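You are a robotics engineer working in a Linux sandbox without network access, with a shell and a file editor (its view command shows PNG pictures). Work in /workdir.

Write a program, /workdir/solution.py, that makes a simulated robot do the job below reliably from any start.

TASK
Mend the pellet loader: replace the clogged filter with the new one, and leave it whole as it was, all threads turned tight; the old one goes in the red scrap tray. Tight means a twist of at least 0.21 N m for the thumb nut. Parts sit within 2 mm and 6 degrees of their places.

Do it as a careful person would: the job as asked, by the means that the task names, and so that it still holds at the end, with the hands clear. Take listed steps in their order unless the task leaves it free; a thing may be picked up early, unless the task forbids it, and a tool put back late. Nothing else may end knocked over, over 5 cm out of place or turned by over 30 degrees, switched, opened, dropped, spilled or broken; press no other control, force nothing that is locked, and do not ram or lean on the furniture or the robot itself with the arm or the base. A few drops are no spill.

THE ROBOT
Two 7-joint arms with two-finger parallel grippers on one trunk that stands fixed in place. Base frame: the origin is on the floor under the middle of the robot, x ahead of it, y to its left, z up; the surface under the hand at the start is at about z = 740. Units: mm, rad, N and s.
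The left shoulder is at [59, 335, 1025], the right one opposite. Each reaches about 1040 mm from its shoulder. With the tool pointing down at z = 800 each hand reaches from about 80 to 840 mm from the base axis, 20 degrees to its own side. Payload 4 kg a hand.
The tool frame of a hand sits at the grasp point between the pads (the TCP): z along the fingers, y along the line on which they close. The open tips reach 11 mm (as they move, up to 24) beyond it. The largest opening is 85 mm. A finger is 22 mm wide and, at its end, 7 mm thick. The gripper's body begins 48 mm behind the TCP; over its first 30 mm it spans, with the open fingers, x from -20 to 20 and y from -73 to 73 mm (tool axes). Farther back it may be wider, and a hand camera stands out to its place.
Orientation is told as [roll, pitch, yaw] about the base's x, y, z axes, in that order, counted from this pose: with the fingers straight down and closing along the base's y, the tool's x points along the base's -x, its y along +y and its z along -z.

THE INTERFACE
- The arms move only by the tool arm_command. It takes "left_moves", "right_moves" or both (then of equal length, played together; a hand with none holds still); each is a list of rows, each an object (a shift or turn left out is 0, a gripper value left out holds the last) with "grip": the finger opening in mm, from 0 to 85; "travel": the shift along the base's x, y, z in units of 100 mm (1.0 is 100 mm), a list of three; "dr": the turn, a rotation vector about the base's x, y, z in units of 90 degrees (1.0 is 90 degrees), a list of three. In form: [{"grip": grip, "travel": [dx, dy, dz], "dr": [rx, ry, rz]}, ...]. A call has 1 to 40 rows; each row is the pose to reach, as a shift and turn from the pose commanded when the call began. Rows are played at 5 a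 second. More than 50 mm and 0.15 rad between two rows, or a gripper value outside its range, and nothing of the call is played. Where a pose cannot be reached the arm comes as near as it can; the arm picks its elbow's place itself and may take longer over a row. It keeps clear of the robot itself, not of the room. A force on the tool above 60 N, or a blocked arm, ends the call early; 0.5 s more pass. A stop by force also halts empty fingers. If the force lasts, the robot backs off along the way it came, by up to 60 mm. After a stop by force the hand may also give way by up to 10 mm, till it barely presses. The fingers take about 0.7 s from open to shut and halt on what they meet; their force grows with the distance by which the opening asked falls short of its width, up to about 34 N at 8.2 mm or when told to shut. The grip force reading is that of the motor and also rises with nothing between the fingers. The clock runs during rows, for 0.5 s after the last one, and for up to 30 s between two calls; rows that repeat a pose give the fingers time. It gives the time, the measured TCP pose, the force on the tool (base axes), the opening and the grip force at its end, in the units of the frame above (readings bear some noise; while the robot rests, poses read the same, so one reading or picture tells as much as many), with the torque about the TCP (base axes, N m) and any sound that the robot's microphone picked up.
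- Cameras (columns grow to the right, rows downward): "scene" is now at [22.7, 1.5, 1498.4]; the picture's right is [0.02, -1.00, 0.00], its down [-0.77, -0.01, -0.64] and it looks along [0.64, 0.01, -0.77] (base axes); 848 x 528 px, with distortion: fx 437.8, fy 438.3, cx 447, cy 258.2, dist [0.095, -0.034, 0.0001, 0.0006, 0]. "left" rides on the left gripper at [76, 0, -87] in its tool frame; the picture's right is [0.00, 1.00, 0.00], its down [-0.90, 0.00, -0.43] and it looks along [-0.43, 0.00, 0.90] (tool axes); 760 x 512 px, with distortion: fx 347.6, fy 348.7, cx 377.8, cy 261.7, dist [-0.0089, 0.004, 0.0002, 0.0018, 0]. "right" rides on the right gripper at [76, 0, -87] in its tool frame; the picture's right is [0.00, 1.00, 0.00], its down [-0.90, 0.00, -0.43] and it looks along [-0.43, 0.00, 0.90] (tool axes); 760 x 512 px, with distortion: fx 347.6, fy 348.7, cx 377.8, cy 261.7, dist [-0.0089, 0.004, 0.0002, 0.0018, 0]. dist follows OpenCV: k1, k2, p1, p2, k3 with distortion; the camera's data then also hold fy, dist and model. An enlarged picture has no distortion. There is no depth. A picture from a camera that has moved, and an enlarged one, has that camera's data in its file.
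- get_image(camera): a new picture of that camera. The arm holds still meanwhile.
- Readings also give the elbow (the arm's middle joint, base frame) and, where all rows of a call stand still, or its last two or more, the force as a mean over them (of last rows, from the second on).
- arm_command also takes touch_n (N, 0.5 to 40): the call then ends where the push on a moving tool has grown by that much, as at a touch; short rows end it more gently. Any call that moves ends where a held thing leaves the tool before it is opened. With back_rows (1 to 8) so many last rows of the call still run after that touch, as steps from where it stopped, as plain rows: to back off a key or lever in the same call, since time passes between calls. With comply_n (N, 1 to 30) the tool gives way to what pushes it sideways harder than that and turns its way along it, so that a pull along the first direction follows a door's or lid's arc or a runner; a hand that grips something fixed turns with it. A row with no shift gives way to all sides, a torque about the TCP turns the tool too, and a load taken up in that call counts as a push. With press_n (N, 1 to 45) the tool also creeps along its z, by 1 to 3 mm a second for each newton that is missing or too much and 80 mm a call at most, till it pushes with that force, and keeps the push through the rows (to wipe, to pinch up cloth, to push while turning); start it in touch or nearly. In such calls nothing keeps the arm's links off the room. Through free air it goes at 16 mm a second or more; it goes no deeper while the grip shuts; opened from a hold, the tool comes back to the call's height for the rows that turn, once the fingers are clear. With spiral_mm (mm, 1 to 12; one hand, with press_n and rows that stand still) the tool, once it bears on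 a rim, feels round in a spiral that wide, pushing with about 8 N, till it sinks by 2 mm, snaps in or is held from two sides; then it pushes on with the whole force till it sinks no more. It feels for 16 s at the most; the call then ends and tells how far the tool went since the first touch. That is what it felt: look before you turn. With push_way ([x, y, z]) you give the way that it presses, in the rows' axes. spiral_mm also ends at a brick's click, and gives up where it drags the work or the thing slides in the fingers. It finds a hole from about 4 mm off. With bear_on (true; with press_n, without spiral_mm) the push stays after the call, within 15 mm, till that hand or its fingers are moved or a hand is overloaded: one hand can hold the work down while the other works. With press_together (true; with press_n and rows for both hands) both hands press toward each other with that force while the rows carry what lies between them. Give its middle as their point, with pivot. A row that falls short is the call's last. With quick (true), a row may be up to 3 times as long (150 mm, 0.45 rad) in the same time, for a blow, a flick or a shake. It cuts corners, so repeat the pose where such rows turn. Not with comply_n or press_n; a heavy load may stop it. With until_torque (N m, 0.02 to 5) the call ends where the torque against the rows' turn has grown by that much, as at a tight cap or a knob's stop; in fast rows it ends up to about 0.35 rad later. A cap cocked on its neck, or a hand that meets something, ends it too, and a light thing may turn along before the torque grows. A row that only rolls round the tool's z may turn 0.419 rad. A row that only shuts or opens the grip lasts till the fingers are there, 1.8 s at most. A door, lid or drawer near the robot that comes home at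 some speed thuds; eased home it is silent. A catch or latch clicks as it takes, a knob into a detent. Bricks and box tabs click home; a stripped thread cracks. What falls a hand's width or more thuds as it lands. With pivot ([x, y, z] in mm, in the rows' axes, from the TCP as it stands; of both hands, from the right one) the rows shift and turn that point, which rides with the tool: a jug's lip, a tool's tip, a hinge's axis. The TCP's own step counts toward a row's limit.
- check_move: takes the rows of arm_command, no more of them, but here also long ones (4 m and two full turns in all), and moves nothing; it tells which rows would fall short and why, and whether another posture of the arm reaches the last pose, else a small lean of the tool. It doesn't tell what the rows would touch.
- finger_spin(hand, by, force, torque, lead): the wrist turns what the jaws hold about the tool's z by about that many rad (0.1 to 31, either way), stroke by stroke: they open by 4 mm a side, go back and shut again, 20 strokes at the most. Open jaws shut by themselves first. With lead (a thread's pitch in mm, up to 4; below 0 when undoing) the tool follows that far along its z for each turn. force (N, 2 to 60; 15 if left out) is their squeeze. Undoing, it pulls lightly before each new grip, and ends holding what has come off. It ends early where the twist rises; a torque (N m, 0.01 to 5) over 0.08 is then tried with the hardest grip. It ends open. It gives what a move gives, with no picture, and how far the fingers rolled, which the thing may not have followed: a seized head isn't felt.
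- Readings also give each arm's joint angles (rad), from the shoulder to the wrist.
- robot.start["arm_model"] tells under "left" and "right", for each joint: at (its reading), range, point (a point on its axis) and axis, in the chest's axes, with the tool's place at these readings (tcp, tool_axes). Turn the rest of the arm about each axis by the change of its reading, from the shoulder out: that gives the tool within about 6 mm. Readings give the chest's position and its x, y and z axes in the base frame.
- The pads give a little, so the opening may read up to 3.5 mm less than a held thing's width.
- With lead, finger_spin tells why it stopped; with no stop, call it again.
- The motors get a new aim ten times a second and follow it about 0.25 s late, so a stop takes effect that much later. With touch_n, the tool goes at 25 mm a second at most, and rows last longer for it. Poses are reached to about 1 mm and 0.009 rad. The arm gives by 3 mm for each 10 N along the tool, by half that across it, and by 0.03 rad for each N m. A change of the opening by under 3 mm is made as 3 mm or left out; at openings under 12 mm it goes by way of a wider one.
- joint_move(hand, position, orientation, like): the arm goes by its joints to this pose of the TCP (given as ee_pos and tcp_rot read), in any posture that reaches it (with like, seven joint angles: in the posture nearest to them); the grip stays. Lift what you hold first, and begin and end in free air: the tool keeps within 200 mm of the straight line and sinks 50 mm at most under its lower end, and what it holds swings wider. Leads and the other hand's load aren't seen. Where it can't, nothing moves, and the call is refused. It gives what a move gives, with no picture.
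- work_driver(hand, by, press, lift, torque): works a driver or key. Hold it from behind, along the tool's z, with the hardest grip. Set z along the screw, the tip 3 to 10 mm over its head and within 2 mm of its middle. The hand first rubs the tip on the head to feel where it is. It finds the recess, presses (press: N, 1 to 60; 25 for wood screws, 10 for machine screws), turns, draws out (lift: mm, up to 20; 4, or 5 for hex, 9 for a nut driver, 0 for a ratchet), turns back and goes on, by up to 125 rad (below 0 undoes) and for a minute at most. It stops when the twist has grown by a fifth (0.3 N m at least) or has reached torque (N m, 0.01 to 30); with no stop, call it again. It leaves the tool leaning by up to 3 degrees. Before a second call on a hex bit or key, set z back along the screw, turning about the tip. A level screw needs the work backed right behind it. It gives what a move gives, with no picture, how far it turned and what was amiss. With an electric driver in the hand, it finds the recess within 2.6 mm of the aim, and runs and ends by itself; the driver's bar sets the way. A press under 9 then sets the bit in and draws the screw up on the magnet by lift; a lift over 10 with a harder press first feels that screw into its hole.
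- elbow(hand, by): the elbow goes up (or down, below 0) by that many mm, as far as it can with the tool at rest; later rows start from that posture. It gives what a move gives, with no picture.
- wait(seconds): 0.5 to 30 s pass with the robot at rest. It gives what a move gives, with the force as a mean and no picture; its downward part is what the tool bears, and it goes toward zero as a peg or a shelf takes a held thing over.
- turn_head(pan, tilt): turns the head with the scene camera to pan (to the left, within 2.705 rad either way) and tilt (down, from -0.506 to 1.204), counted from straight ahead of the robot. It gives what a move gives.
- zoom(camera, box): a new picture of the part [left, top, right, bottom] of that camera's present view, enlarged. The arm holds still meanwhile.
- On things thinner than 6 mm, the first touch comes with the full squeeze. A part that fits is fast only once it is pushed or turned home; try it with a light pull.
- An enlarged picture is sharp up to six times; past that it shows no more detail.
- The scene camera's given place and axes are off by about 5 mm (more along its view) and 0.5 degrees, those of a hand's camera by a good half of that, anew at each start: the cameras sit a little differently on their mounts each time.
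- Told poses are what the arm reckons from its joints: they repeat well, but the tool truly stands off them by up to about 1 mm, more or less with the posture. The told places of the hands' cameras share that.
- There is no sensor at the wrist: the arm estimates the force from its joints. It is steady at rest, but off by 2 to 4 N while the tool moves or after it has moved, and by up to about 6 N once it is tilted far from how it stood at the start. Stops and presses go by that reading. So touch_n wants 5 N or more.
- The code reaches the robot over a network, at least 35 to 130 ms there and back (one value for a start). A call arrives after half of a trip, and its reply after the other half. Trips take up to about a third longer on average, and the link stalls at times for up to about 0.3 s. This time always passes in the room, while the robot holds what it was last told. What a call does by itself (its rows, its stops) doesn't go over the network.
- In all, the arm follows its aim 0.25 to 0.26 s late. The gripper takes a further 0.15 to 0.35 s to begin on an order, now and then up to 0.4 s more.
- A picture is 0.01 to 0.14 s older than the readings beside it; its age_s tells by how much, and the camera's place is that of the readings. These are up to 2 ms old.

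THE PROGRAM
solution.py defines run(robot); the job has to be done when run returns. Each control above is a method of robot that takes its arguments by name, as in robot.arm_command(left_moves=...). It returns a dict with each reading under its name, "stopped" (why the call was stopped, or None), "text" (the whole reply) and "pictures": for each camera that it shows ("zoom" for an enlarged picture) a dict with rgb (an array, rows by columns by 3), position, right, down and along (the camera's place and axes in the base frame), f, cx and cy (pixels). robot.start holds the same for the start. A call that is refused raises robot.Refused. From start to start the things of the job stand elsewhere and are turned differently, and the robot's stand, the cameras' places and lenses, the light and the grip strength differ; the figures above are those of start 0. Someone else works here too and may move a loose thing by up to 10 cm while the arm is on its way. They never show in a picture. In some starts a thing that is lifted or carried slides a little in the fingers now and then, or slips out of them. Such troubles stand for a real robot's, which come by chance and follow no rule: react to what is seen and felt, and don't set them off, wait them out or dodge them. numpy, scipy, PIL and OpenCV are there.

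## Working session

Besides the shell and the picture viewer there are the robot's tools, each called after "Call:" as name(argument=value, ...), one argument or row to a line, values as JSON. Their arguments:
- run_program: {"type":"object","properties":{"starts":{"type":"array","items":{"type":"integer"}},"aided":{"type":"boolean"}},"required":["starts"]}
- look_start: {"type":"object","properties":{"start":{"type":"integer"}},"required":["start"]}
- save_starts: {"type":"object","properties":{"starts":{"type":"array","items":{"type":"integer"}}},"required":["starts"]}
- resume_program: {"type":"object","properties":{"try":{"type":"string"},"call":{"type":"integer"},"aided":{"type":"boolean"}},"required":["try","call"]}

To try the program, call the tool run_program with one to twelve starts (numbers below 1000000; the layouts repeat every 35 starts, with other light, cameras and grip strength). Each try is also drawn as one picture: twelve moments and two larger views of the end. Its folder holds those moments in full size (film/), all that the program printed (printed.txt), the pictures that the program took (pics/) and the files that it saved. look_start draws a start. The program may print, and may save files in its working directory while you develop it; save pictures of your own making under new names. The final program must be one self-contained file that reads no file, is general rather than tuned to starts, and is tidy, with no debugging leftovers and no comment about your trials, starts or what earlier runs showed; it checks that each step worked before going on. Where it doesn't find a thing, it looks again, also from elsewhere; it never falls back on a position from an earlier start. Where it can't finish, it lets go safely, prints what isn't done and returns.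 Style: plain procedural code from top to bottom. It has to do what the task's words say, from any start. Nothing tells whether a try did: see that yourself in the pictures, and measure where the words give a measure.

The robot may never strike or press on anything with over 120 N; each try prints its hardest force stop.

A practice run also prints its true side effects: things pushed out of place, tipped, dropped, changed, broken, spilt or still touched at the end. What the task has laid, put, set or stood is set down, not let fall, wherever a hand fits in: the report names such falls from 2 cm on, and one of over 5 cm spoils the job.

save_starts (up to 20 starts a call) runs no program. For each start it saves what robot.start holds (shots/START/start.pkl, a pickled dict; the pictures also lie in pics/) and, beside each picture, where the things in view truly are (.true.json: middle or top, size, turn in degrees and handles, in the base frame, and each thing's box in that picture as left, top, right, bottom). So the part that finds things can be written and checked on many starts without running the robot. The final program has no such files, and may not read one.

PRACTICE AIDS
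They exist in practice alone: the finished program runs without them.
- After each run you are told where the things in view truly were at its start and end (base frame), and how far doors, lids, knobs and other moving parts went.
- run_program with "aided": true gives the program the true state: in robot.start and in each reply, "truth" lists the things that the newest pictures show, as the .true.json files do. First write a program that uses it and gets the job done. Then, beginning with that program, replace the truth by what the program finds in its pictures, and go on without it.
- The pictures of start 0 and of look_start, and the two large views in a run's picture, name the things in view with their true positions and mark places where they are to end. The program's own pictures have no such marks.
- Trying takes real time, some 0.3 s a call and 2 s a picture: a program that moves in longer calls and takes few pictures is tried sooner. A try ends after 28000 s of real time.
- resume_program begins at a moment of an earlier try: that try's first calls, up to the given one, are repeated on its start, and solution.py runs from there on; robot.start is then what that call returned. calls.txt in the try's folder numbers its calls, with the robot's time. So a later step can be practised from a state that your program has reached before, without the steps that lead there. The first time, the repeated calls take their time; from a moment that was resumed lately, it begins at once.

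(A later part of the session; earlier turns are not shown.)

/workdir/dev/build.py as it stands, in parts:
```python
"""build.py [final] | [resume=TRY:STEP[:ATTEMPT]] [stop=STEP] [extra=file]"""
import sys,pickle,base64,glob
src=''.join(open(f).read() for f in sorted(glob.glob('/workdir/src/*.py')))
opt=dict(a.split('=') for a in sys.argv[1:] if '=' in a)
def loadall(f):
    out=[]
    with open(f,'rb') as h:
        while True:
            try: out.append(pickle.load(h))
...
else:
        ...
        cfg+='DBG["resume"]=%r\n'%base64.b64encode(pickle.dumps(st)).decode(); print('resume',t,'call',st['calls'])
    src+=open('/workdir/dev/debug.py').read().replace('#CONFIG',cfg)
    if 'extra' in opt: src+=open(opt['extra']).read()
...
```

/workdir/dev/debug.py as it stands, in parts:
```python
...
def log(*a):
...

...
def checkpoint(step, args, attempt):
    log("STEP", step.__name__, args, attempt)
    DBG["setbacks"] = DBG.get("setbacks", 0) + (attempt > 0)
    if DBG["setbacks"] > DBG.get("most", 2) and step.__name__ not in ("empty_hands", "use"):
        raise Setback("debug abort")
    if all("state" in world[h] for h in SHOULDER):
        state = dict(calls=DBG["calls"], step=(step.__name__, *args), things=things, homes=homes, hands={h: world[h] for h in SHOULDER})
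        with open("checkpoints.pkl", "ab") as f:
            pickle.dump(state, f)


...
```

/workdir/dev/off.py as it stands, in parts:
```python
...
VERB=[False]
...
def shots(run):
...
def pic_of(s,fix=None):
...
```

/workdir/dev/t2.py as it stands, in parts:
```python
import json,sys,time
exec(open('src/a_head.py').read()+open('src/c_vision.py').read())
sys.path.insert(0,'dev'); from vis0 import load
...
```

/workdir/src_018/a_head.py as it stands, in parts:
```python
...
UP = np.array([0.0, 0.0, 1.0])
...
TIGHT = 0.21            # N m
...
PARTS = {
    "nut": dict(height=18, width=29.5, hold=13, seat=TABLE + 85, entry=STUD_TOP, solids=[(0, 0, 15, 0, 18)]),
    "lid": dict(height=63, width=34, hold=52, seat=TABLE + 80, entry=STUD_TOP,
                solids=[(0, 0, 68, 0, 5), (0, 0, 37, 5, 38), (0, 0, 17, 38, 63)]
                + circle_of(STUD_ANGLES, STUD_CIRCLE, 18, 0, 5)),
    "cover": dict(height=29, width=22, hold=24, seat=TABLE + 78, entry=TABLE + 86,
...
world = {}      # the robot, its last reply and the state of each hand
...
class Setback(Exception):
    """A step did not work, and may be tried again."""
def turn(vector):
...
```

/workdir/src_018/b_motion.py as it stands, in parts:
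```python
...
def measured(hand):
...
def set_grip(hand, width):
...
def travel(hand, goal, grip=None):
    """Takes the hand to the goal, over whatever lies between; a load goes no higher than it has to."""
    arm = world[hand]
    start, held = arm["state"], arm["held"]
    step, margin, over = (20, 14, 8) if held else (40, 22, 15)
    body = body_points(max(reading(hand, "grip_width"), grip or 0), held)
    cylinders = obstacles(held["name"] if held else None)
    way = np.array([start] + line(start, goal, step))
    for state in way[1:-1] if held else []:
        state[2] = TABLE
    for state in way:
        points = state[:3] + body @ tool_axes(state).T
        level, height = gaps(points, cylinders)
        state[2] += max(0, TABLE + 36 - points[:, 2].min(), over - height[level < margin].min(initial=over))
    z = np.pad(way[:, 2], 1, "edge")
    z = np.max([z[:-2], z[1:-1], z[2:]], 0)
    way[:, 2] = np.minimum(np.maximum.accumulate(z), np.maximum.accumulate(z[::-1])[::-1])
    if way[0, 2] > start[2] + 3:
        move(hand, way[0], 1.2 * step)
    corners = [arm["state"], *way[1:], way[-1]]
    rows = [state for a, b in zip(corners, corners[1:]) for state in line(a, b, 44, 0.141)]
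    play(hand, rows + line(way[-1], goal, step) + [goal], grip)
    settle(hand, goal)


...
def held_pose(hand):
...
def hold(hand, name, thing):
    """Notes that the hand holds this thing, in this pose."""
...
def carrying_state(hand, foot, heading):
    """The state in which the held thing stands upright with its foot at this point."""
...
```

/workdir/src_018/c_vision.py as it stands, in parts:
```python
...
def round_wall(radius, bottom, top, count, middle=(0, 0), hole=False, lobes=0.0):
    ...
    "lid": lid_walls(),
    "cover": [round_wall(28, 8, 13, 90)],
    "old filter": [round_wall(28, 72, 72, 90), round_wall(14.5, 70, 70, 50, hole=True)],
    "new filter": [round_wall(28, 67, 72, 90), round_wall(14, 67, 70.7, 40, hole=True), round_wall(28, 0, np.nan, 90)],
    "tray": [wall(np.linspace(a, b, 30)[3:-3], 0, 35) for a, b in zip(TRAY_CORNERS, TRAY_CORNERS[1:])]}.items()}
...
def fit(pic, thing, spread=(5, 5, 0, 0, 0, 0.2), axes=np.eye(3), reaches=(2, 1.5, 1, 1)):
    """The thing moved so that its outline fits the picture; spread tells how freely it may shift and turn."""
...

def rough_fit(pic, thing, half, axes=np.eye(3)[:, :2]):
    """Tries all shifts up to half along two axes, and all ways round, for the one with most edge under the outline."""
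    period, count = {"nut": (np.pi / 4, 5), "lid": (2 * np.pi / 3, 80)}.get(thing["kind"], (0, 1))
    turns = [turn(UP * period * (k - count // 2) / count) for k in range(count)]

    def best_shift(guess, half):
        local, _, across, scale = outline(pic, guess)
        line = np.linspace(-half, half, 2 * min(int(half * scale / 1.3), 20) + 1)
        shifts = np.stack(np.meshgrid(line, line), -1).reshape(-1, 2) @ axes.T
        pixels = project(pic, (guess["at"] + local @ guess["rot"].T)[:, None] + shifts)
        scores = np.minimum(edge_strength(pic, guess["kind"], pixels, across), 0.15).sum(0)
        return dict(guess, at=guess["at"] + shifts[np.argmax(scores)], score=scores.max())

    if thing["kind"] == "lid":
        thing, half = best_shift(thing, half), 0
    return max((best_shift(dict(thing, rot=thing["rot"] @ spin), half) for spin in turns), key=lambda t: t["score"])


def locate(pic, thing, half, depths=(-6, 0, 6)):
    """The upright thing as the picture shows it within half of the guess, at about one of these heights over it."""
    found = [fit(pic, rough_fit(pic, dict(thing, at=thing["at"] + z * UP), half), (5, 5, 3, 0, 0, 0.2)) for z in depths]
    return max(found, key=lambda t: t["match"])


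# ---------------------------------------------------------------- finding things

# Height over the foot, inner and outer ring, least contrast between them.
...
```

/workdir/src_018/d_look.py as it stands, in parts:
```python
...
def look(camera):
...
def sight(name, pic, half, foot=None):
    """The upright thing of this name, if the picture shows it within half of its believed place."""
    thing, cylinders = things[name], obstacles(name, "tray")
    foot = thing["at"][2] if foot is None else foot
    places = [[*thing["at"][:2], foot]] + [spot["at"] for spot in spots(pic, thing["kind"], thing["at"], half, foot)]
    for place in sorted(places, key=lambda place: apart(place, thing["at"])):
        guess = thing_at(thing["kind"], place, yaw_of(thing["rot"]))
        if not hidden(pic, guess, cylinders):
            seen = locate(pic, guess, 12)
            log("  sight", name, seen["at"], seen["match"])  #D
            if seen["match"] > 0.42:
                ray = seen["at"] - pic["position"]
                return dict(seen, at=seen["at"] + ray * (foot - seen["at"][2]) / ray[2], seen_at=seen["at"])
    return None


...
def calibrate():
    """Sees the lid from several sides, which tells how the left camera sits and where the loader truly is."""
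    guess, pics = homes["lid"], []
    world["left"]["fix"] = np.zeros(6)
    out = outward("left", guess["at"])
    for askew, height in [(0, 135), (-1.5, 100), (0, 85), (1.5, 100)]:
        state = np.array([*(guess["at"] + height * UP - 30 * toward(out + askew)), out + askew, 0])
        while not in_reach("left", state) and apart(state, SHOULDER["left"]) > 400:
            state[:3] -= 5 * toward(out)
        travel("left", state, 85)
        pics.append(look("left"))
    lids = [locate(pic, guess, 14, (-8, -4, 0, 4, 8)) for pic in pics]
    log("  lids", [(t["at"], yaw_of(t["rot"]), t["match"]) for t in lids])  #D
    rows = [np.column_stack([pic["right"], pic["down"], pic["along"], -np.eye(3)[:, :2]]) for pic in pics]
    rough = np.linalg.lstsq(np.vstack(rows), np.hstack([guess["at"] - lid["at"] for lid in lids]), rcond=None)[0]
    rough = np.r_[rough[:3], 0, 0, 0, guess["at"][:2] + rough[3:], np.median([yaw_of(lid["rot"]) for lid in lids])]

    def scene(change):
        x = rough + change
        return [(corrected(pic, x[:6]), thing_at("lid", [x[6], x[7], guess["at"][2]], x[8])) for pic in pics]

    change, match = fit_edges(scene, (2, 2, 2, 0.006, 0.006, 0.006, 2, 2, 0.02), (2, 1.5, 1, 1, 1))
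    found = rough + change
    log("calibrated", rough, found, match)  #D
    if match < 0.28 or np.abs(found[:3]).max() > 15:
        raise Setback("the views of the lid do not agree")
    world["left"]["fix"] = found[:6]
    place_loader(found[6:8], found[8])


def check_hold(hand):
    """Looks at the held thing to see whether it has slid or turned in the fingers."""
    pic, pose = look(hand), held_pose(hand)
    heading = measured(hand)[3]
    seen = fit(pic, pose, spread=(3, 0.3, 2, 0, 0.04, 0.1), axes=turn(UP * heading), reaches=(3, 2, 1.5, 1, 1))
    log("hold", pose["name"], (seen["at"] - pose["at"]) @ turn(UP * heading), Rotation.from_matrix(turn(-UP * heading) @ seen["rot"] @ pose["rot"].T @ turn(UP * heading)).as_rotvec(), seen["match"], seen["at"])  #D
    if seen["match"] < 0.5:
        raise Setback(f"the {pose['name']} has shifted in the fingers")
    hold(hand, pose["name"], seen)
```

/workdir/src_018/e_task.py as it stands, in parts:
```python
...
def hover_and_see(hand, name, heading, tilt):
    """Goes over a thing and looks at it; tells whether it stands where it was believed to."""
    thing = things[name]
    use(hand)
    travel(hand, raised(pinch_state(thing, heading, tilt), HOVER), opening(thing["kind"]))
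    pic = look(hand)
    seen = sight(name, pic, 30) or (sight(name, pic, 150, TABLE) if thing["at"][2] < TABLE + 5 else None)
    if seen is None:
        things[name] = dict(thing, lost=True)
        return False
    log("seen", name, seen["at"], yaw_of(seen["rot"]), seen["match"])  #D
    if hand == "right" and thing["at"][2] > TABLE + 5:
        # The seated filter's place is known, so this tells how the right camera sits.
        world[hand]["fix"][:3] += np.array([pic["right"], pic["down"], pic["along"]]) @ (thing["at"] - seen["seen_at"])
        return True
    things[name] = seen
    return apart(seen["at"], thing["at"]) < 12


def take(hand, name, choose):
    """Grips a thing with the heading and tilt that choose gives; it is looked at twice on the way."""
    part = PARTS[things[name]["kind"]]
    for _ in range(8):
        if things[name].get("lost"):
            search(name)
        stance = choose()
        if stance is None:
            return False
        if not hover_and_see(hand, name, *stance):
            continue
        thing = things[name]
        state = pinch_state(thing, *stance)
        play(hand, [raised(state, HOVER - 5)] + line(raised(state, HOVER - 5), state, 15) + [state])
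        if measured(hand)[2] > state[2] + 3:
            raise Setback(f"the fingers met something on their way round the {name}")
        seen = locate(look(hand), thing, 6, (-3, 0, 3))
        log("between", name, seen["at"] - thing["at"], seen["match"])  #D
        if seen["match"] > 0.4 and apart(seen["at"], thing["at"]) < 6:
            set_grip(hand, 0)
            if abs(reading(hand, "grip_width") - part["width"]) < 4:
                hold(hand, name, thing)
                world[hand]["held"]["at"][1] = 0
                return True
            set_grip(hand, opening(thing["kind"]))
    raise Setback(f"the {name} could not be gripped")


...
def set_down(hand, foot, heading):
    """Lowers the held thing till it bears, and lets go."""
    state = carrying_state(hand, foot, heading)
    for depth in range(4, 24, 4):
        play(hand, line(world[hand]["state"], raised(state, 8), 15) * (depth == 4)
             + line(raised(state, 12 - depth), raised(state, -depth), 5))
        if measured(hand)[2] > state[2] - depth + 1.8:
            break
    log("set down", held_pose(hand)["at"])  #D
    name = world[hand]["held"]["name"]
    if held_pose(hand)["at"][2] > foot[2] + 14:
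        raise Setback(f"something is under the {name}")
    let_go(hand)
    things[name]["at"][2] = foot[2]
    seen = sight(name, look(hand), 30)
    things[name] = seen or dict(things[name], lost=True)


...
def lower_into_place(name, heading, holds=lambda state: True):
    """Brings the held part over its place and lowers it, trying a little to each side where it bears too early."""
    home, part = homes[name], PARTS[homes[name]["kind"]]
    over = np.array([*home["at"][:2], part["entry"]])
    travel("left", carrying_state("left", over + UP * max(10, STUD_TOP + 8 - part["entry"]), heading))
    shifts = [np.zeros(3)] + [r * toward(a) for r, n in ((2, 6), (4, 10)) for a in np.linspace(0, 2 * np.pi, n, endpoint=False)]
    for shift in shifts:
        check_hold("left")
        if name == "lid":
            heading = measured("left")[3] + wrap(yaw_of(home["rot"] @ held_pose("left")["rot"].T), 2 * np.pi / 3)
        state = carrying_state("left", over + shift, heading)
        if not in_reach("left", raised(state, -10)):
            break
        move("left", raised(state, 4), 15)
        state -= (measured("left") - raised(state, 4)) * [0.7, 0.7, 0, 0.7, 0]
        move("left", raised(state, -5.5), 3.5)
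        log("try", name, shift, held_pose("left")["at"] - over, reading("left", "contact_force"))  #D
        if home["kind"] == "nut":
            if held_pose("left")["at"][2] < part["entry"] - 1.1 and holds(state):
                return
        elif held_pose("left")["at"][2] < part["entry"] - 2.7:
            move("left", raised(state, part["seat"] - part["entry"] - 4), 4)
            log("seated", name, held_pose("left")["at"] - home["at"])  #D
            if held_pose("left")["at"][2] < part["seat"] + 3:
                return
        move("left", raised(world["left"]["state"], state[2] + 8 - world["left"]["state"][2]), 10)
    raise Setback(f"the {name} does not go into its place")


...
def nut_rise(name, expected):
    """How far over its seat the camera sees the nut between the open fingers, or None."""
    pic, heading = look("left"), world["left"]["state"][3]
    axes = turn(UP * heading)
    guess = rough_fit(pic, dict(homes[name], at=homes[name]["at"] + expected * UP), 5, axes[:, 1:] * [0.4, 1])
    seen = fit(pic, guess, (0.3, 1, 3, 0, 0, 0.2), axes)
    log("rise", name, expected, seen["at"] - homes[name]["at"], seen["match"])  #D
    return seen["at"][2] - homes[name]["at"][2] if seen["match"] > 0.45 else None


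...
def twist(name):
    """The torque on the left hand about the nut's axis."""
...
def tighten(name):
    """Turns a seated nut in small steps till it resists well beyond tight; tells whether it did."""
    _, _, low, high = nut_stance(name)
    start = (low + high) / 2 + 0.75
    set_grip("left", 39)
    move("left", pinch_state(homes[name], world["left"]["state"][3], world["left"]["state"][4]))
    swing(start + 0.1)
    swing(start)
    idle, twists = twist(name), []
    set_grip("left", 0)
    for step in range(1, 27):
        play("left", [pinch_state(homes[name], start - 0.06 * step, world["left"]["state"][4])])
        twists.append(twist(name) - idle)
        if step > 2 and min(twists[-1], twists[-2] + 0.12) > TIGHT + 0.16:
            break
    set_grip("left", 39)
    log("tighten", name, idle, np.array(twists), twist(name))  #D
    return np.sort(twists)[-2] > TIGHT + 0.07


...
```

```bash
cd /workdir && python3 - <<'E'
p='src/c_vision.py'; s=open(p).read()
s=s.replace('[round_wall(28, 67, 72, 90), round_wall(14, 67, 70.7, 40, hole=True), round_wall(28, 0, np.nan, 90)]','[round_wall(27.9, 66.5, 71.7, 90), round_wall(14.6, 68.4, 71.8, 40, hole=True),\n                   round_wall(28.1, 1.8, np.nan, 90)]')
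s=s.replace('[round_wall(28, 8, 13, 90)]','[round_wall(28.1, 8.1, 12.5, 90)]')
s=s.replace('''def rough_fit(pic, thing, half, axes=np.eye(3)[:, :2]):''','''def rough_fit(pic, thing, half, axes=np.eye(3)[:, :2], any_yaw=True):''')
s=s.replace('''.get(thing["kind"], (0, 1))
''','''.get(any_yaw and thing["kind"], (0, 1))
''')
s=s.replace('''def locate(pic, thing, half, depths=(-6, 0, 6)):
    """The upright thing as the picture shows it within half of the guess, at about one of these heights over it."""
    found = [fit(pic, rough_fit(pic, dict(thing, at=thing["at"] + z * UP), half), (5, 5, 3, 0, 0, 0.2)) for z in depths]
    return max(found, key=lambda t: t["match"])
''','''def locate(pic, thing, half, depths=(-6, 0, 6)):
    """The upright thing as the picture shows it within half of the guess; "off" is how far it seems out of its plane."""
    found = [fit(pic, rough_fit(pic, dict(thing, at=thing["at"] + z * UP), half), (5, 5, 3, 0, 0, 0.2)) for z in depths]
    seen = max(found, key=lambda t: t["match"])
    ray = seen["at"] + PARTS[thing["kind"]]["height"] * UP - pic["position"]
    off = ray * (seen["at"][2] - thing["at"][2]) / ray[2]
    return dict(seen, at=seen["at"] - off, off=off)
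''')
open(p,'w').write(s)

p='src/d_look.py'; s=open(p).read()
s=s.replace('''                ray = seen["at"] - pic["position"]
                return dict(seen, at=seen["at"] + ray * (foot - seen["at"][2]) / ray[2], seen_at=seen["at"])
''','''                return seen
''')
s=s.replace('log("  sight", name, seen["at"], seen["match"])','log("  sight", name, seen["at"], seen["off"][2], seen["match"])')
s=s.replace('''np.hstack([guess["at"] - lid["at"] for lid in lids])''','''np.hstack([guess["at"] - t["at"] - t["off"] for t in lids])''')
a=s.index('def check_hold')
s=s[:a]+'''def check_hold(hand):
    """Looks at the held thing and notes how it now sits in the fingers; gives how far it has slid."""
    pic, pose, axes = look(hand), held_pose(hand), turn(UP * measured(hand)[3])
    guesses = [pose, rough_fit(pic, dict(pose, at=pose["at"] - 7 * UP), 13, axes[:, ::2], any_yaw=False)]
    found = [fit(pic, guess, (3, 1, 2, 0, 0.04, 0.1), axes, (3, 2, 1.5, 1, 1)) for guess in guesses]
    seen = found[1] if found[1]["match"] > found[0]["match"] + 0.1 else found[0]
    log("hold", pose["name"], (seen["at"] - pose["at"]) @ axes, Rotation.from_matrix(axes.T @ seen["rot"] @ pose["rot"].T @ axes).as_rotvec(), [round(t["match"], 2) for t in found], seen["at"])  #D
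    if seen["match"] < 0.4:
        return np.inf
    hold(hand, pose["name"], seen)
    return np.linalg.norm(seen["at"] - pose["at"])
'''
open(p,'w').write(s)

p='src/e_task.py'; s=open(p).read()
s=s.replace('''(thing["at"] - seen["seen_at"])''','''(thing["at"] - seen["at"] - seen["off"])''')
s=s.replace('''log("between", name, seen["at"] - thing["at"], seen["match"])''','''log("between", name, seen["at"] - thing["at"], seen["off"][2], seen["match"])''')
s=s.replace('''        check_hold("left")
        if name''','''        if check_hold("left") > 4.5:
            raise Setback(f"the {name} has shifted in the fingers")
        if name''')
s=s.replace('''    state = carrying_state(hand, foot, heading)
    for depth in range(4, 24, 4):''','''    check_hold(hand)
    state = carrying_state(hand, foot, heading)
    for depth in range(4, 24, 4):''')
s=s.replace('''        twists.append(twist(name) - idle)
        if step > 2 and min(twists[-1], twists[-2] + 0.12) > TIGHT + 0.16:
            break
    set_grip("left", 39)
    log("tighten", name, idle, np.array(twists), twist(name))  #D
    return np.sort(twists)[-2] > TIGHT + 0.07
''','''        twists.append(twist(name))
        if step > 2 and min(twists[-1], twists[-2] + 0.12) - max(idle, 0.05) > TIGHT + 0.24:
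            break
    set_grip("left", 39)
    log("tighten", name, idle, np.array(twists), twist(name))  #D
    look("left")  #D
    return np.sort(twists)[-2] - max(idle, twist(name), 0) > TIGHT + 0.05
''')
open(p,'w').write(s)
p='src/b_motion.py'; s=open(p).read()
s=s.replace('(20, 14, 8) if held','(20, 14, 12) if held')
open(p,'w').write(s)
p='dev/debug.py'; s=open(p).read()
s=s.replace('DBG.get("most", 2)','DBG.get("most", 4)')
open(p,'w').write(s)
E
cat > dev/t6.py <<'E'
exec(open('/workdir/dev/off.py').read())
for r in ('0','22','28','7'):
    for s in [s for s in shots('018_start'+r) if s.get('held')]:
        p=pic_of(s); look=lambda h:p; ax=s['pose'][1]; world.update(left=dict(held=s['held']),right=dict(held=s['held'])); tool_pose=lambda h:s['pose']
        VERB[0]=True; print(r,s['n'],end=' '); check_hold(s['camera'])
E
python3 dev/t6.py | sed 's/np.float64//g' | cut -c1-150
```

```text
0 175 hold old filter [ 0.85 -1.45  0.63] [ 0.   -0.   -0.01] [(0.65), (0.59)] [ 695.24 -190.69  786.36]
0 177 hold old filter [ 0.99 -1.57  0.83] [ 0.    0.   -0.01] [(0.59), (0.58)] [ 702.8  -181.54  786.75]
0 192 hold new filter [ 1.56  0.4  -8.31] [-0.    0.   -0.01] [(0.29), (0.46)] [661.14 149.8  834.18]
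0 206 hold new filter [0.08 0.5  0.29] [-0.  0. -0.] [(0.74), (0.75)] [659.42 150.75 843.  ]
0 221 hold cover [-0.8   0.78 -0.03] [ 0.    0.02 -0.  ] [(0.77), (0.81)] [659.07 151.3  842.98]
0 236 hold lid [0.21 1.15 0.28] [ 0. -0. -0.] [(0.6), (0.59)] [659.99 151.01 844.48]
0 251 hold nut 1 [0.08 1.77 0.38] [ 0.    0.01 -0.  ] [(0.66), (0.44)] [740.   152.18 845.4 ]
0 265 hold nut 1 [0.4  1.14 0.37] [-0.   -0.02 -0.02] [(0.68), (0.49)] [740.19 151.56 844.88]
0 308 hold nut 2 [-1.71  0.37 -0.62] [-0.    0.04  0.01] [(0.72), (0.71)] [618.85 221.32 844.28]
0 345 hold nut 3 [2.02 0.96 0.24] [ 0.   -0.02  0.01] [(0.84), (0.79)] [618.64  83.41 845.45]
22 169 hold old filter [1.06 0.42 0.45] [ 0. -0. -0.] [(0.52), (0.53)] [ 554.74 -113.54  785.94]
22 186 hold new filter [-0.44 -0.54 -0.14] [-0.   -0.    0.02] [(0.77), (0.81)] [657.91 148.86 842.55]
22 201 hold cover [-0.71 -0.18 -0.08] [-0.    0.02  0.  ] [(0.78), (0.76)] [657.6  149.11 842.72]
22 216 hold lid [-0.   -0.4   0.69] [-0.    0.   -0.01] [(0.53), (0.59)] [658.34 149.08 844.99]
22 231 hold nut 1 [0.58 0.14 0.46] [ 0.   -0.04 -0.  ] [(0.69), (0.7)] [739.22 149.52 845.17]
22 277 hold nut 2 [ 0.06 -1.04 -0.42] [ 0.    0.04 -0.01] [(0.86), (0.83)] [617.93 217.44 844.58]
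22 314 hold nut 3 [0.87 1.43 1.13] [ 0.   -0.02 -0.02] [(0.78), (0.76)] [618.35  81.21 845.83]
28 170 hold old filter [ 0.21 -0.79  1.34] [0.   0.   0.01] [(0.58), (0.61)] [ 754.39 -228.16  787.26]
28 185 hold new filter [ 0.35  0.77 -0.13] [ 0.   -0.   -0.01] [(0.73), (0.69)] [712.02 101.51 843.12]
28 200 hold cover [-0.52  1.44 -0.25] [ 0.    0.01 -0.  ] [(0.75), (0.78)] [711.67 101.58 842.66]
28 214 hold cover [-0.36  1.26 -0.1 ] [0.   0.01 0.  ] [(0.7), (0.76)] [712.18 101.83 843.21]
28 229 hold lid [0.15 0.77 0.48] [ 0.   -0.01  0.  ] [(0.54), (0.56)] [712.2  101.69 844.99]
28 244 hold nut 1 [ 0.13  0.79 -0.03] [ 0.   -0.03 -0.  ] [(0.71), (0.72)] [791.57 101.39 844.81]
28 288 hold nut 2 [-1.99  1.47 -0.72] [0.   0.04 0.03] [(0.77), (0.79)] [671.81 171.88 844.57]
28 329 hold nut 3 [-0.84 -0.9  -0.53] [0.   0.03 0.01] [(0.69), (0.72)] [672.11  30.27 843.97]
7 167 hold old filter [-0.16  0.02  0.04] [0.   0.01 0.01] [(0.59), (0.55)] [ 703.56 -326.17  786.24]
7 182 hold new filter [-0.26  0.4   0.81] [-0.    0.   -0.01] [(0.7), (0.71)] [659.32   1.02 843.8 ]
7 197 hold cover [-1.17  0.54 -0.19] [-0.    0.02  0.  ] [(0.78), (0.8)] [658.68   2.15 842.41]
7 212 hold lid [0.04 0.15 0.67] [0. 0. 0.] [(0.62), (0.62)] [659.58   1.47 845.38]
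7 227 hold nut 1 [1.16 0.45 0.75] [-0.   -0.05  0.01] [(0.74), (0.77)] [739.85   1.21 844.84]
7 271 hold nut 2 [-0.8  -0.13 -0.61] [-0.    0.03  0.01] [(0.8), (0.75)] [618.77  71.03 843.89]
7 307 hold nut 3 [ 1.4  -0.77  2.01] [-0.   -0.03 -0.01] [(0.76), (0.72)] [617.52 -69.58 847.01]
```

```bash
cd /workdir && python3 - <<'E'
p='src/d_look.py'; s=open(p).read()
s=s.replace('''    guesses = [pose, rough_fit(pic, dict(pose, at=pose["at"] - 7 * UP), 13, axes[:, ::2], any_yaw=False)]
    found = [fit(pic, guess, (3, 1, 2, 0, 0.04, 0.1), axes, (3, 2, 1.5, 1, 1)) for guess in guesses]
    seen = found[1] if found[1]["match"] > found[0]["match"] + 0.1 else found[0]
''','''    slid = rough_fit(pic, dict(pose, at=pose["at"] - 7 * UP), 13, axes[:, ::2], any_yaw=False)
    found = [fit(pic, guess, (3, 1, give, 0, give / 40, 0.1), axes, (3, 2, 1.5, 1, 1)) for guess, give in ((pose, 0.3), (slid, 3))]
    seen = found[1] if found[1]["match"] > found[0]["match"] + 0.13 else found[0]
''')
open(p,'w').write(s)
E
python3 dev/t6.py | sed 's/np.float64//g' | cut -c1-150 | grep "nut\|192"; python3 dev/build.py
```

```text
0 192 hold new filter [ 1.66  0.46 -8.28] [-0.  0.  0.] [(0.28), (0.52)] [661.25 149.83 834.2 ]
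0 251 hold nut 1 [-0.04  1.79  0.05] [-0.    0.   -0.01] [(0.66), (0.45)] [739.87 152.2  845.07]
0 265 hold nut 1 [0.03 1.09 0.05] [ 0.   -0.   -0.02] [(0.69), (0.42)] [739.82 151.51 844.57]
0 308 hold nut 2 [-0.88  0.43 -0.09] [0.   0.   0.01] [(0.68), (0.75)] [619.32 220.63 844.81]
0 345 hold nut 3 [ 1.55  1.05 -0.13] [-0.   -0.01  0.01] [(0.81), (0.77)] [618.32  83.05 845.08]
22 231 hold nut 1 [-0.05  0.21  0.09] [-0.   -0.    0.01] [(0.65), (0.69)] [738.59 149.59 844.8 ]
22 277 hold nut 2 [ 0.77 -1.13  0.06] [ 0.    0.01 -0.01] [(0.77), (0.82)] [618.22 216.79 845.06]
22 314 hold nut 3 [0.04 1.42 0.3 ] [ 0.    0.   -0.02] [(0.76), (0.76)] [617.94  80.49 845.  ]
28 244 hold nut 1 [-0.14  0.72  0.02] [-0. -0. -0.] [(0.77), (0.74)] [791.29 101.32 844.87]
28 288 hold nut 2 [-1.1   1.45 -0.05] [0.   0.   0.03] [(0.66), (0.73)] [672.24 171.1  845.25]
28 329 hold nut 3 [-0.14 -0.88 -0.03] [0.   0.   0.01] [(0.68), (0.69)] [672.44  30.87 844.47]
7 227 hold nut 1 [1.3  0.44 0.9 ] [ 0.   -0.05  0.01] [(0.6), (0.79)] [739.99   1.21 844.99]
7 271 hold nut 2 [-0.02 -0.14 -0.04] [-0.    0.01 -0.  ] [(0.79), (0.77)] [619.15  70.35 844.46]
7 307 hold nut 3 [ 1.54 -0.82  2.18] [-0.   -0.03 -0.01] [(0.54), (0.68)] [617.42 -69.69 847.18]
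1272 lines
```

Call:
run_program(
  starts=[43,58,65,67,36,37,38,39,40,41,44,45],
  aided=true,
)

```text
start 43: the program ran to its end; ended at 618 s after 381 calls; force stops 0; side effects: none; picture: runs/019_start43/film.png
truly, at the start (base frame, mm): new filter middle [555.0, 8.0, 776.0], turned -176.0 degrees; housing lid middle [673.0, 100.0, 851.0], turned -90.0 degrees; thumb nut middle [740.0, 100.0, 834.0], turned -90.0 degrees; thumb nut middle [620.0, 170.0, 834.0], turned -90.0 degrees; thumb nut middle [620.0, 31.0, 834.0], turned -90.0 degrees; red scrap tray top [606.0, -183.0, 744.0], turned 5.0 degrees
truly, at the end (base frame, mm): housing lid middle [673.0, 100.0, 851.0], turned -90.0 degrees; thumb nut middle [740.0, 100.0, 834.0], turned -71.0 degrees; thumb nut middle [620.0, 170.0, 834.0], turned -135.0 degrees; thumb nut middle [620.0, 31.0, 834.0], turned -75.0 degrees; clogged filter middle [607.0, -182.0, 780.0], turned -111.0 degrees; red scrap tray top [606.0, -183.0, 744.0], turned 5.0 degrees; scrap tray middle [606.0, -183.0, 757.0], turned 5.0 degrees
The new filter is in, the loader is closed and tight, and the clogged filter is in the tray.

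start 58: the program ran to its end; ended at 634 s after 389 calls; force stops 0; side effects: none; picture: runs/019_start58/film.png
truly, at the start (base frame, mm): new filter middle [608.0, 221.0, 776.0], turned -174.0 degrees; housing lid middle [723.0, 150.0, 851.0], turned -90.0 degrees; thumb nut middle [790.0, 150.0, 834.0], turned -90.0 degrees; thumb nut middle [670.0, 219.0, 834.0], turned -90.0 degrees; thumb nut middle [670.0, 81.0, 834.0], turned -90.0 degrees; red scrap tray top [750.0, -180.0, 744.0], turned -90.0 degrees
truly, at the end (base frame, mm): housing lid middle [724.0, 150.0, 851.0], turned -90.0 degrees; thumb nut middle [790.0, 150.0, 834.0], turned -76.0 degrees; thumb nut middle [670.0, 219.0, 834.0], turned 153.0 degrees; thumb nut middle [670.0, 81.0, 834.0], turned -7.0 degrees; clogged filter middle [751.0, -180.0, 780.0], turned -131.0 degrees; red scrap tray top [750.0, -180.0, 744.0], turned -90.0 degrees
The new filter is in, the loader is closed and tight, and the clogged filter is in the tray.

start 65: the program ran to its end; ended at 580 s after 366 calls; force stops 0; side effects: none; picture: runs/019_start65/film.png
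truly, at the start (base frame, mm): new filter middle [822.0, 139.0, 776.0], turned 108.0 degrees; housing lid middle [673.0, 150.0, 851.0], turned -90.0 degrees; thumb nut middle [740.0, 150.0, 834.0], turned -90.0 degrees; thumb nut middle [620.0, 220.0, 834.0], turned -90.0 degrees; thumb nut middle [620.0, 81.0, 834.0], turned -90.0 degrees; red scrap tray top [700.0, -180.0, 744.0], turned -90.0 degrees; scrap tray middle [700.0, -180.0, 757.0], turned -90.0 degrees; loader leaflet middle [892.0, 463.0, 873.0], turned -82.0 degrees
truly, at the end (base frame, mm): housing lid middle [673.0, 150.0, 851.0], turned -90.0 degrees; thumb nut middle [740.0, 150.0, 834.0], turned -137.0 degrees; thumb nut middle [620.0, 220.0, 834.0], turned 175.0 degrees; thumb nut middle [620.0, 81.0, 834.0], turned 102.0 degrees; clogged filter middle [702.0, -179.0, 780.0], turned -107.0 degrees; red scrap tray top [700.0, -180.0, 744.0], turned -90.0 degrees
remove nut 2: the nut 2 slipped out of the fingers
The new filter is in, the loader is closed and tight, and the clogged filter is in the tray.

start 67: the program ran to its end; ended at 606 s after 370 calls; force stops 0; side effects: none; picture: runs/019_start67/film.png
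truly, at the start (base frame, mm): new filter middle [732.0, 97.0, 776.0], turned -85.0 degrees; housing lid middle [673.0, 0.0, 851.0], turned -90.0 degrees; thumb nut middle [740.0, 0.0, 834.0], turned -90.0 degrees; thumb nut middle [620.0, 69.0, 834.0], turned -90.0 degrees; thumb nut middle [620.0, -69.0, 834.0], turned -90.0 degrees; red scrap tray top [531.0, -134.0, 744.0], turned -174.0 degrees; scrap tray middle [531.0, -134.0, 757.0], turned -174.0 degrees
truly, at the end (base frame, mm): housing lid middle [673.0, 0.0, 851.0], turned -90.0 degrees; thumb nut middle [740.0, 0.0, 834.0], turned -47.0 degrees; thumb nut middle [620.0, 69.0, 834.0], turned -93.0 degrees; thumb nut middle [620.0, -69.0, 834.0], turned 172.0 degrees; clogged filter middle [525.0, -136.0, 780.0], turned -96.0 degrees; red scrap tray top [531.0, -134.0, 744.0], turned -174.0 degrees; scrap tray middle [531.0, -134.0, 757.0], turned -174.0 degrees
install lid: the lid has shifted in the fingers
The new filter is in, the loader is closed and tight, and the clogged filter is in the tray.

start 36: the program ran to its end; ended at 606 s after 374 calls; force stops 0; side effects: none; picture: runs/019_start36/film.png
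truly, at the start (base frame, mm): new filter middle [510.0, 71.0, 776.0], turned -97.0 degrees; housing lid middle [723.0, 150.0, 851.0], turned -90.0 degrees; thumb nut middle [790.0, 150.0, 834.0], turned -90.0 degrees; thumb nut middle [670.0, 220.0, 834.0], turned -90.0 degrees; thumb nut middle [670.0, 81.0, 834.0], turned -90.0 degrees; red scrap tray top [750.0, -180.0, 744.0], turned -90.0 degrees
truly, at the end (base frame, mm): housing lid middle [723.0, 150.0, 851.0], turned -90.0 degrees; thumb nut middle [790.0, 150.0, 834.0], turned -87.0 degrees; thumb nut middle [670.0, 220.0, 834.0], turned -163.0 degrees; thumb nut middle [670.0, 81.0, 834.0], turned -162.0 degrees; clogged filter middle [750.0, -179.0, 780.0], turned -129.0 degrees; red scrap tray top [750.0, -180.0, 744.0], turned -90.0 degrees
install cover: the cover has shifted in the fingers
The new filter is in, the loader is closed and tight, and the clogged filter is in the tray.

start 37: the program ran to its end; ended at 617 s after 383 calls; force stops 0; side effects: none; picture: runs/019_start37/film.png
truly, at the start (base frame, mm): new filter middle [543.0, -178.0, 776.0], turned 30.0 degrees; housing lid middle [673.0, 0.0, 851.0], turned -90.0 degrees; thumb nut middle [740.0, 0.0, 834.0], turned -90.0 degrees; thumb nut middle [620.0, 69.0, 834.0], turned -90.0 degrees; thumb nut middle [620.0, -69.0, 834.0], turned -90.0 degrees; red scrap tray top [668.0, -236.0, 744.0], turned -88.0 degrees
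truly, at the end (base frame, mm): housing lid middle [673.0, 0.0, 851.0], turned -90.0 degrees; thumb nut middle [740.0, 0.0, 834.0], turned -79.0 degrees; thumb nut middle [620.0, 69.0, 834.0], turned 148.0 degrees; thumb nut middle [620.0, -69.0, 834.0], turned 146.0 degrees; clogged filter middle [670.0, -237.0, 780.0], turned -110.0 degrees; red scrap tray top [668.0, -236.0, 744.0], turned -88.0 degrees; scrap tray middle [668.0, -236.0, 757.0], turned -88.0 degrees
The new filter is in, the loader is closed and tight, and the clogged filter is in the tray.

start 38: the program ran to its end; ended at 589 s after 361 calls; force stops 0; side effects: none; picture: runs/019_start38/film.png
truly, at the start (base frame, mm): new filter middle [599.0, -100.0, 776.0], turned -6.0 degrees; housing lid middle [673.0, 100.0, 851.0], turned -90.0 degrees; thumb nut middle [740.0, 100.0, 834.0], turned -90.0 degrees; thumb nut middle [620.0, 169.0, 834.0], turned -90.0 degrees; thumb nut middle [620.0, 31.0, 834.0], turned -90.0 degrees; red scrap tray top [700.0, -230.0, 744.0], turned -90.0 degrees
truly, at the end (base frame, mm): housing lid middle [672.0, 100.0, 851.0], turned -90.0 degrees; thumb nut middle [740.0, 100.0, 834.0], turned -110.0 degrees; thumb nut middle [620.0, 169.0, 834.0], turned 81.0 degrees; thumb nut middle [620.0, 31.0, 834.0], turned -129.0 degrees; clogged filter middle [698.0, -230.0, 780.0], turned -117.0 degrees; red scrap tray top [700.0, -230.0, 744.0], turned -90.0 degrees
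The new filter is in, the loader is closed and tight, and the clogged filter is in the tray.

start 39: the program ran to its end; ended at 557 s after 356 calls; force stops 0; side effects: none; picture: runs/019_start39/film.png
truly, at the start (base frame, mm): new filter middle [506.0, 96.0, 776.0], turned -25.0 degrees; housing lid middle [673.0, 0.0, 851.0], turned -90.0 degrees; thumb nut middle [740.0, 0.0, 834.0], turned -90.0 degrees; thumb nut middle [620.0, 70.0, 834.0], turned -90.0 degrees; thumb nut middle [620.0, -69.0, 834.0], turned -90.0 degrees; red scrap tray top [728.0, -163.0, 744.0], turned -166.0 degrees
truly, at the end (base frame, mm): housing lid middle [673.0, 0.0, 851.0], turned -90.0 degrees; thumb nut middle [740.0, 0.0, 834.0], turned -100.0 degrees; thumb nut middle [620.0, 70.0, 834.0], turned -157.0 degrees; thumb nut middle [620.0, -69.0, 834.0], turned 112.0 degrees; clogged filter middle [729.0, -162.0, 780.0], turned -104.0 degrees; red scrap tray top [728.0, -163.0, 744.0], turned -166.0 degrees
The new filter is in, the loader is closed and tight, and the clogged filter is in the tray.

start 40: the program ran to its end; ended at 622 s after 376 calls; force stops 0; side effects: none; picture: runs/019_start40/film.png
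truly, at the start (base frame, mm): new filter middle [681.0, 316.0, 776.0], turned -44.0 degrees; housing lid middle [723.0, 150.0, 851.0], turned -90.0 degrees; thumb nut middle [790.0, 150.0, 834.0], turned -90.0 degrees; thumb nut middle [670.0, 219.0, 834.0], turned -90.0 degrees; thumb nut middle [670.0, 81.0, 834.0], turned -90.0 degrees; red scrap tray top [638.0, -54.0, 744.0], turned -10.0 degrees; scrap tray middle [638.0, -54.0, 757.0], turned -10.0 degrees
truly, at the end (base frame, mm): housing lid middle [723.0, 149.0, 851.0], turned -90.0 degrees; thumb nut middle [790.0, 150.0, 834.0], turned -69.0 degrees; thumb nut middle [670.0, 219.0, 834.0], turned 169.0 degrees; thumb nut middle [670.0, 81.0, 834.0], turned -51.0 degrees; clogged filter middle [638.0, -54.0, 780.0], turned -118.0 degrees; red scrap tray top [638.0, -54.0, 744.0], turned -10.0 degrees
The new filter is in, the loader is closed and tight, and the clogged filter is in the tray.

start 41: the program ran to its end; ended at 649 s after 428 calls; force stops 0; side effects: none; picture: runs/019_start41/film.png
truly, at the start (base frame, mm): new filter middle [692.0, 45.0, 776.0], turned 135.0 degrees; housing lid middle [673.0, 200.0, 851.0], turned -90.0 degrees; thumb nut middle [740.0, 200.0, 834.0], turned -90.0 degrees; thumb nut middle [620.0, 269.0, 834.0], turned -90.0 degrees; thumb nut middle [620.0, 131.0, 834.0], turned -90.0 degrees; red scrap tray top [700.0, -130.0, 744.0], turned -90.0 degrees; scrap tray middle [700.0, -130.0, 757.0], turned -90.0 degrees
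truly, at the end (base frame, mm): housing lid middle [673.0, 200.0, 851.0], turned -90.0 degrees; thumb nut middle [740.0, 200.0, 834.0], turned -119.0 degrees; thumb nut middle [620.0, 269.0, 834.0], turned -77.0 degrees; thumb nut middle [620.0, 131.0, 834.0], turned -175.0 degrees; clogged filter middle [701.0, -129.0, 780.0], turned -115.0 degrees; red scrap tray top [700.0, -130.0, 744.0], turned -90.0 degrees
fasten nut 1: the nut 1 does not go into its place
fasten nut 1: the nut 1 does not go into its place
The new filter is in, the loader is closed and tight, and the clogged filter is in the tray.

start 44: the program ran to its end; ended at 616 s after 369 calls; force stops 0; side effects: none; picture: runs/019_start44/film.png
truly, at the start (base frame, mm): new filter middle [568.0, 157.0, 776.0], turned -133.0 degrees; housing lid middle [723.0, 150.0, 851.0], turned -90.0 degrees; thumb nut middle [790.0, 150.0, 834.0], turned -90.0 degrees; thumb nut middle [670.0, 219.0, 834.0], turned -90.0 degrees; thumb nut middle [670.0, 81.0, 834.0], turned -90.0 degrees; red scrap tray top [573.0, -109.0, 744.0], turned -118.0 degrees; scrap tray middle [573.0, -109.0, 757.0], turned -118.0 degrees
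truly, at the end (base frame, mm): housing lid middle [723.0, 150.0, 851.0], turned -90.0 degrees; thumb nut middle [790.0, 150.0, 834.0], turned -122.0 degrees; thumb nut middle [670.0, 219.0, 834.0], turned 140.0 degrees; thumb nut middle [670.0, 81.0, 834.0], turned 71.0 degrees; clogged filter middle [577.0, -114.0, 780.0], turned -120.0 degrees; red scrap tray top [573.0, -109.0, 744.0], turned -118.0 degrees
The new filter is in, the loader is closed and tight, and the clogged filter is in the tray.

start 45: the program ran to its end; ended at 645 s after 402 calls; force stops 0; side effects: none; picture: runs/019_start45/film.png
truly, at the start (base frame, mm): new filter middle [566.0, 119.0, 776.0], turned -61.0 degrees; housing lid middle [723.0, 150.0, 851.0], turned -90.0 degrees; thumb nut middle [790.0, 150.0, 834.0], turned -90.0 degrees; thumb nut middle [670.0, 219.0, 834.0], turned -90.0 degrees; thumb nut middle [670.0, 81.0, 834.0], turned -90.0 degrees; red scrap tray top [750.0, -180.0, 744.0], turned -90.0 degrees; scrap tray middle [750.0, -180.0, 757.0], turned -90.0 degrees
truly, at the end (base frame, mm): housing lid middle [723.0, 150.0, 851.0], turned -90.0 degrees; thumb nut middle [790.0, 150.0, 834.0], turned -118.0 degrees; thumb nut middle [670.0, 219.0, 834.0], turned -167.0 degrees; thumb nut middle [670.0, 81.0, 834.0], turned 92.0 degrees; clogged filter middle [749.0, -179.0, 780.0], turned -131.0 degrees; red scrap tray top [750.0, -180.0, 744.0], turned -90.0 degrees
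The new filter is in, the loader is closed and tight, and the clogged filter is in the tray.
```

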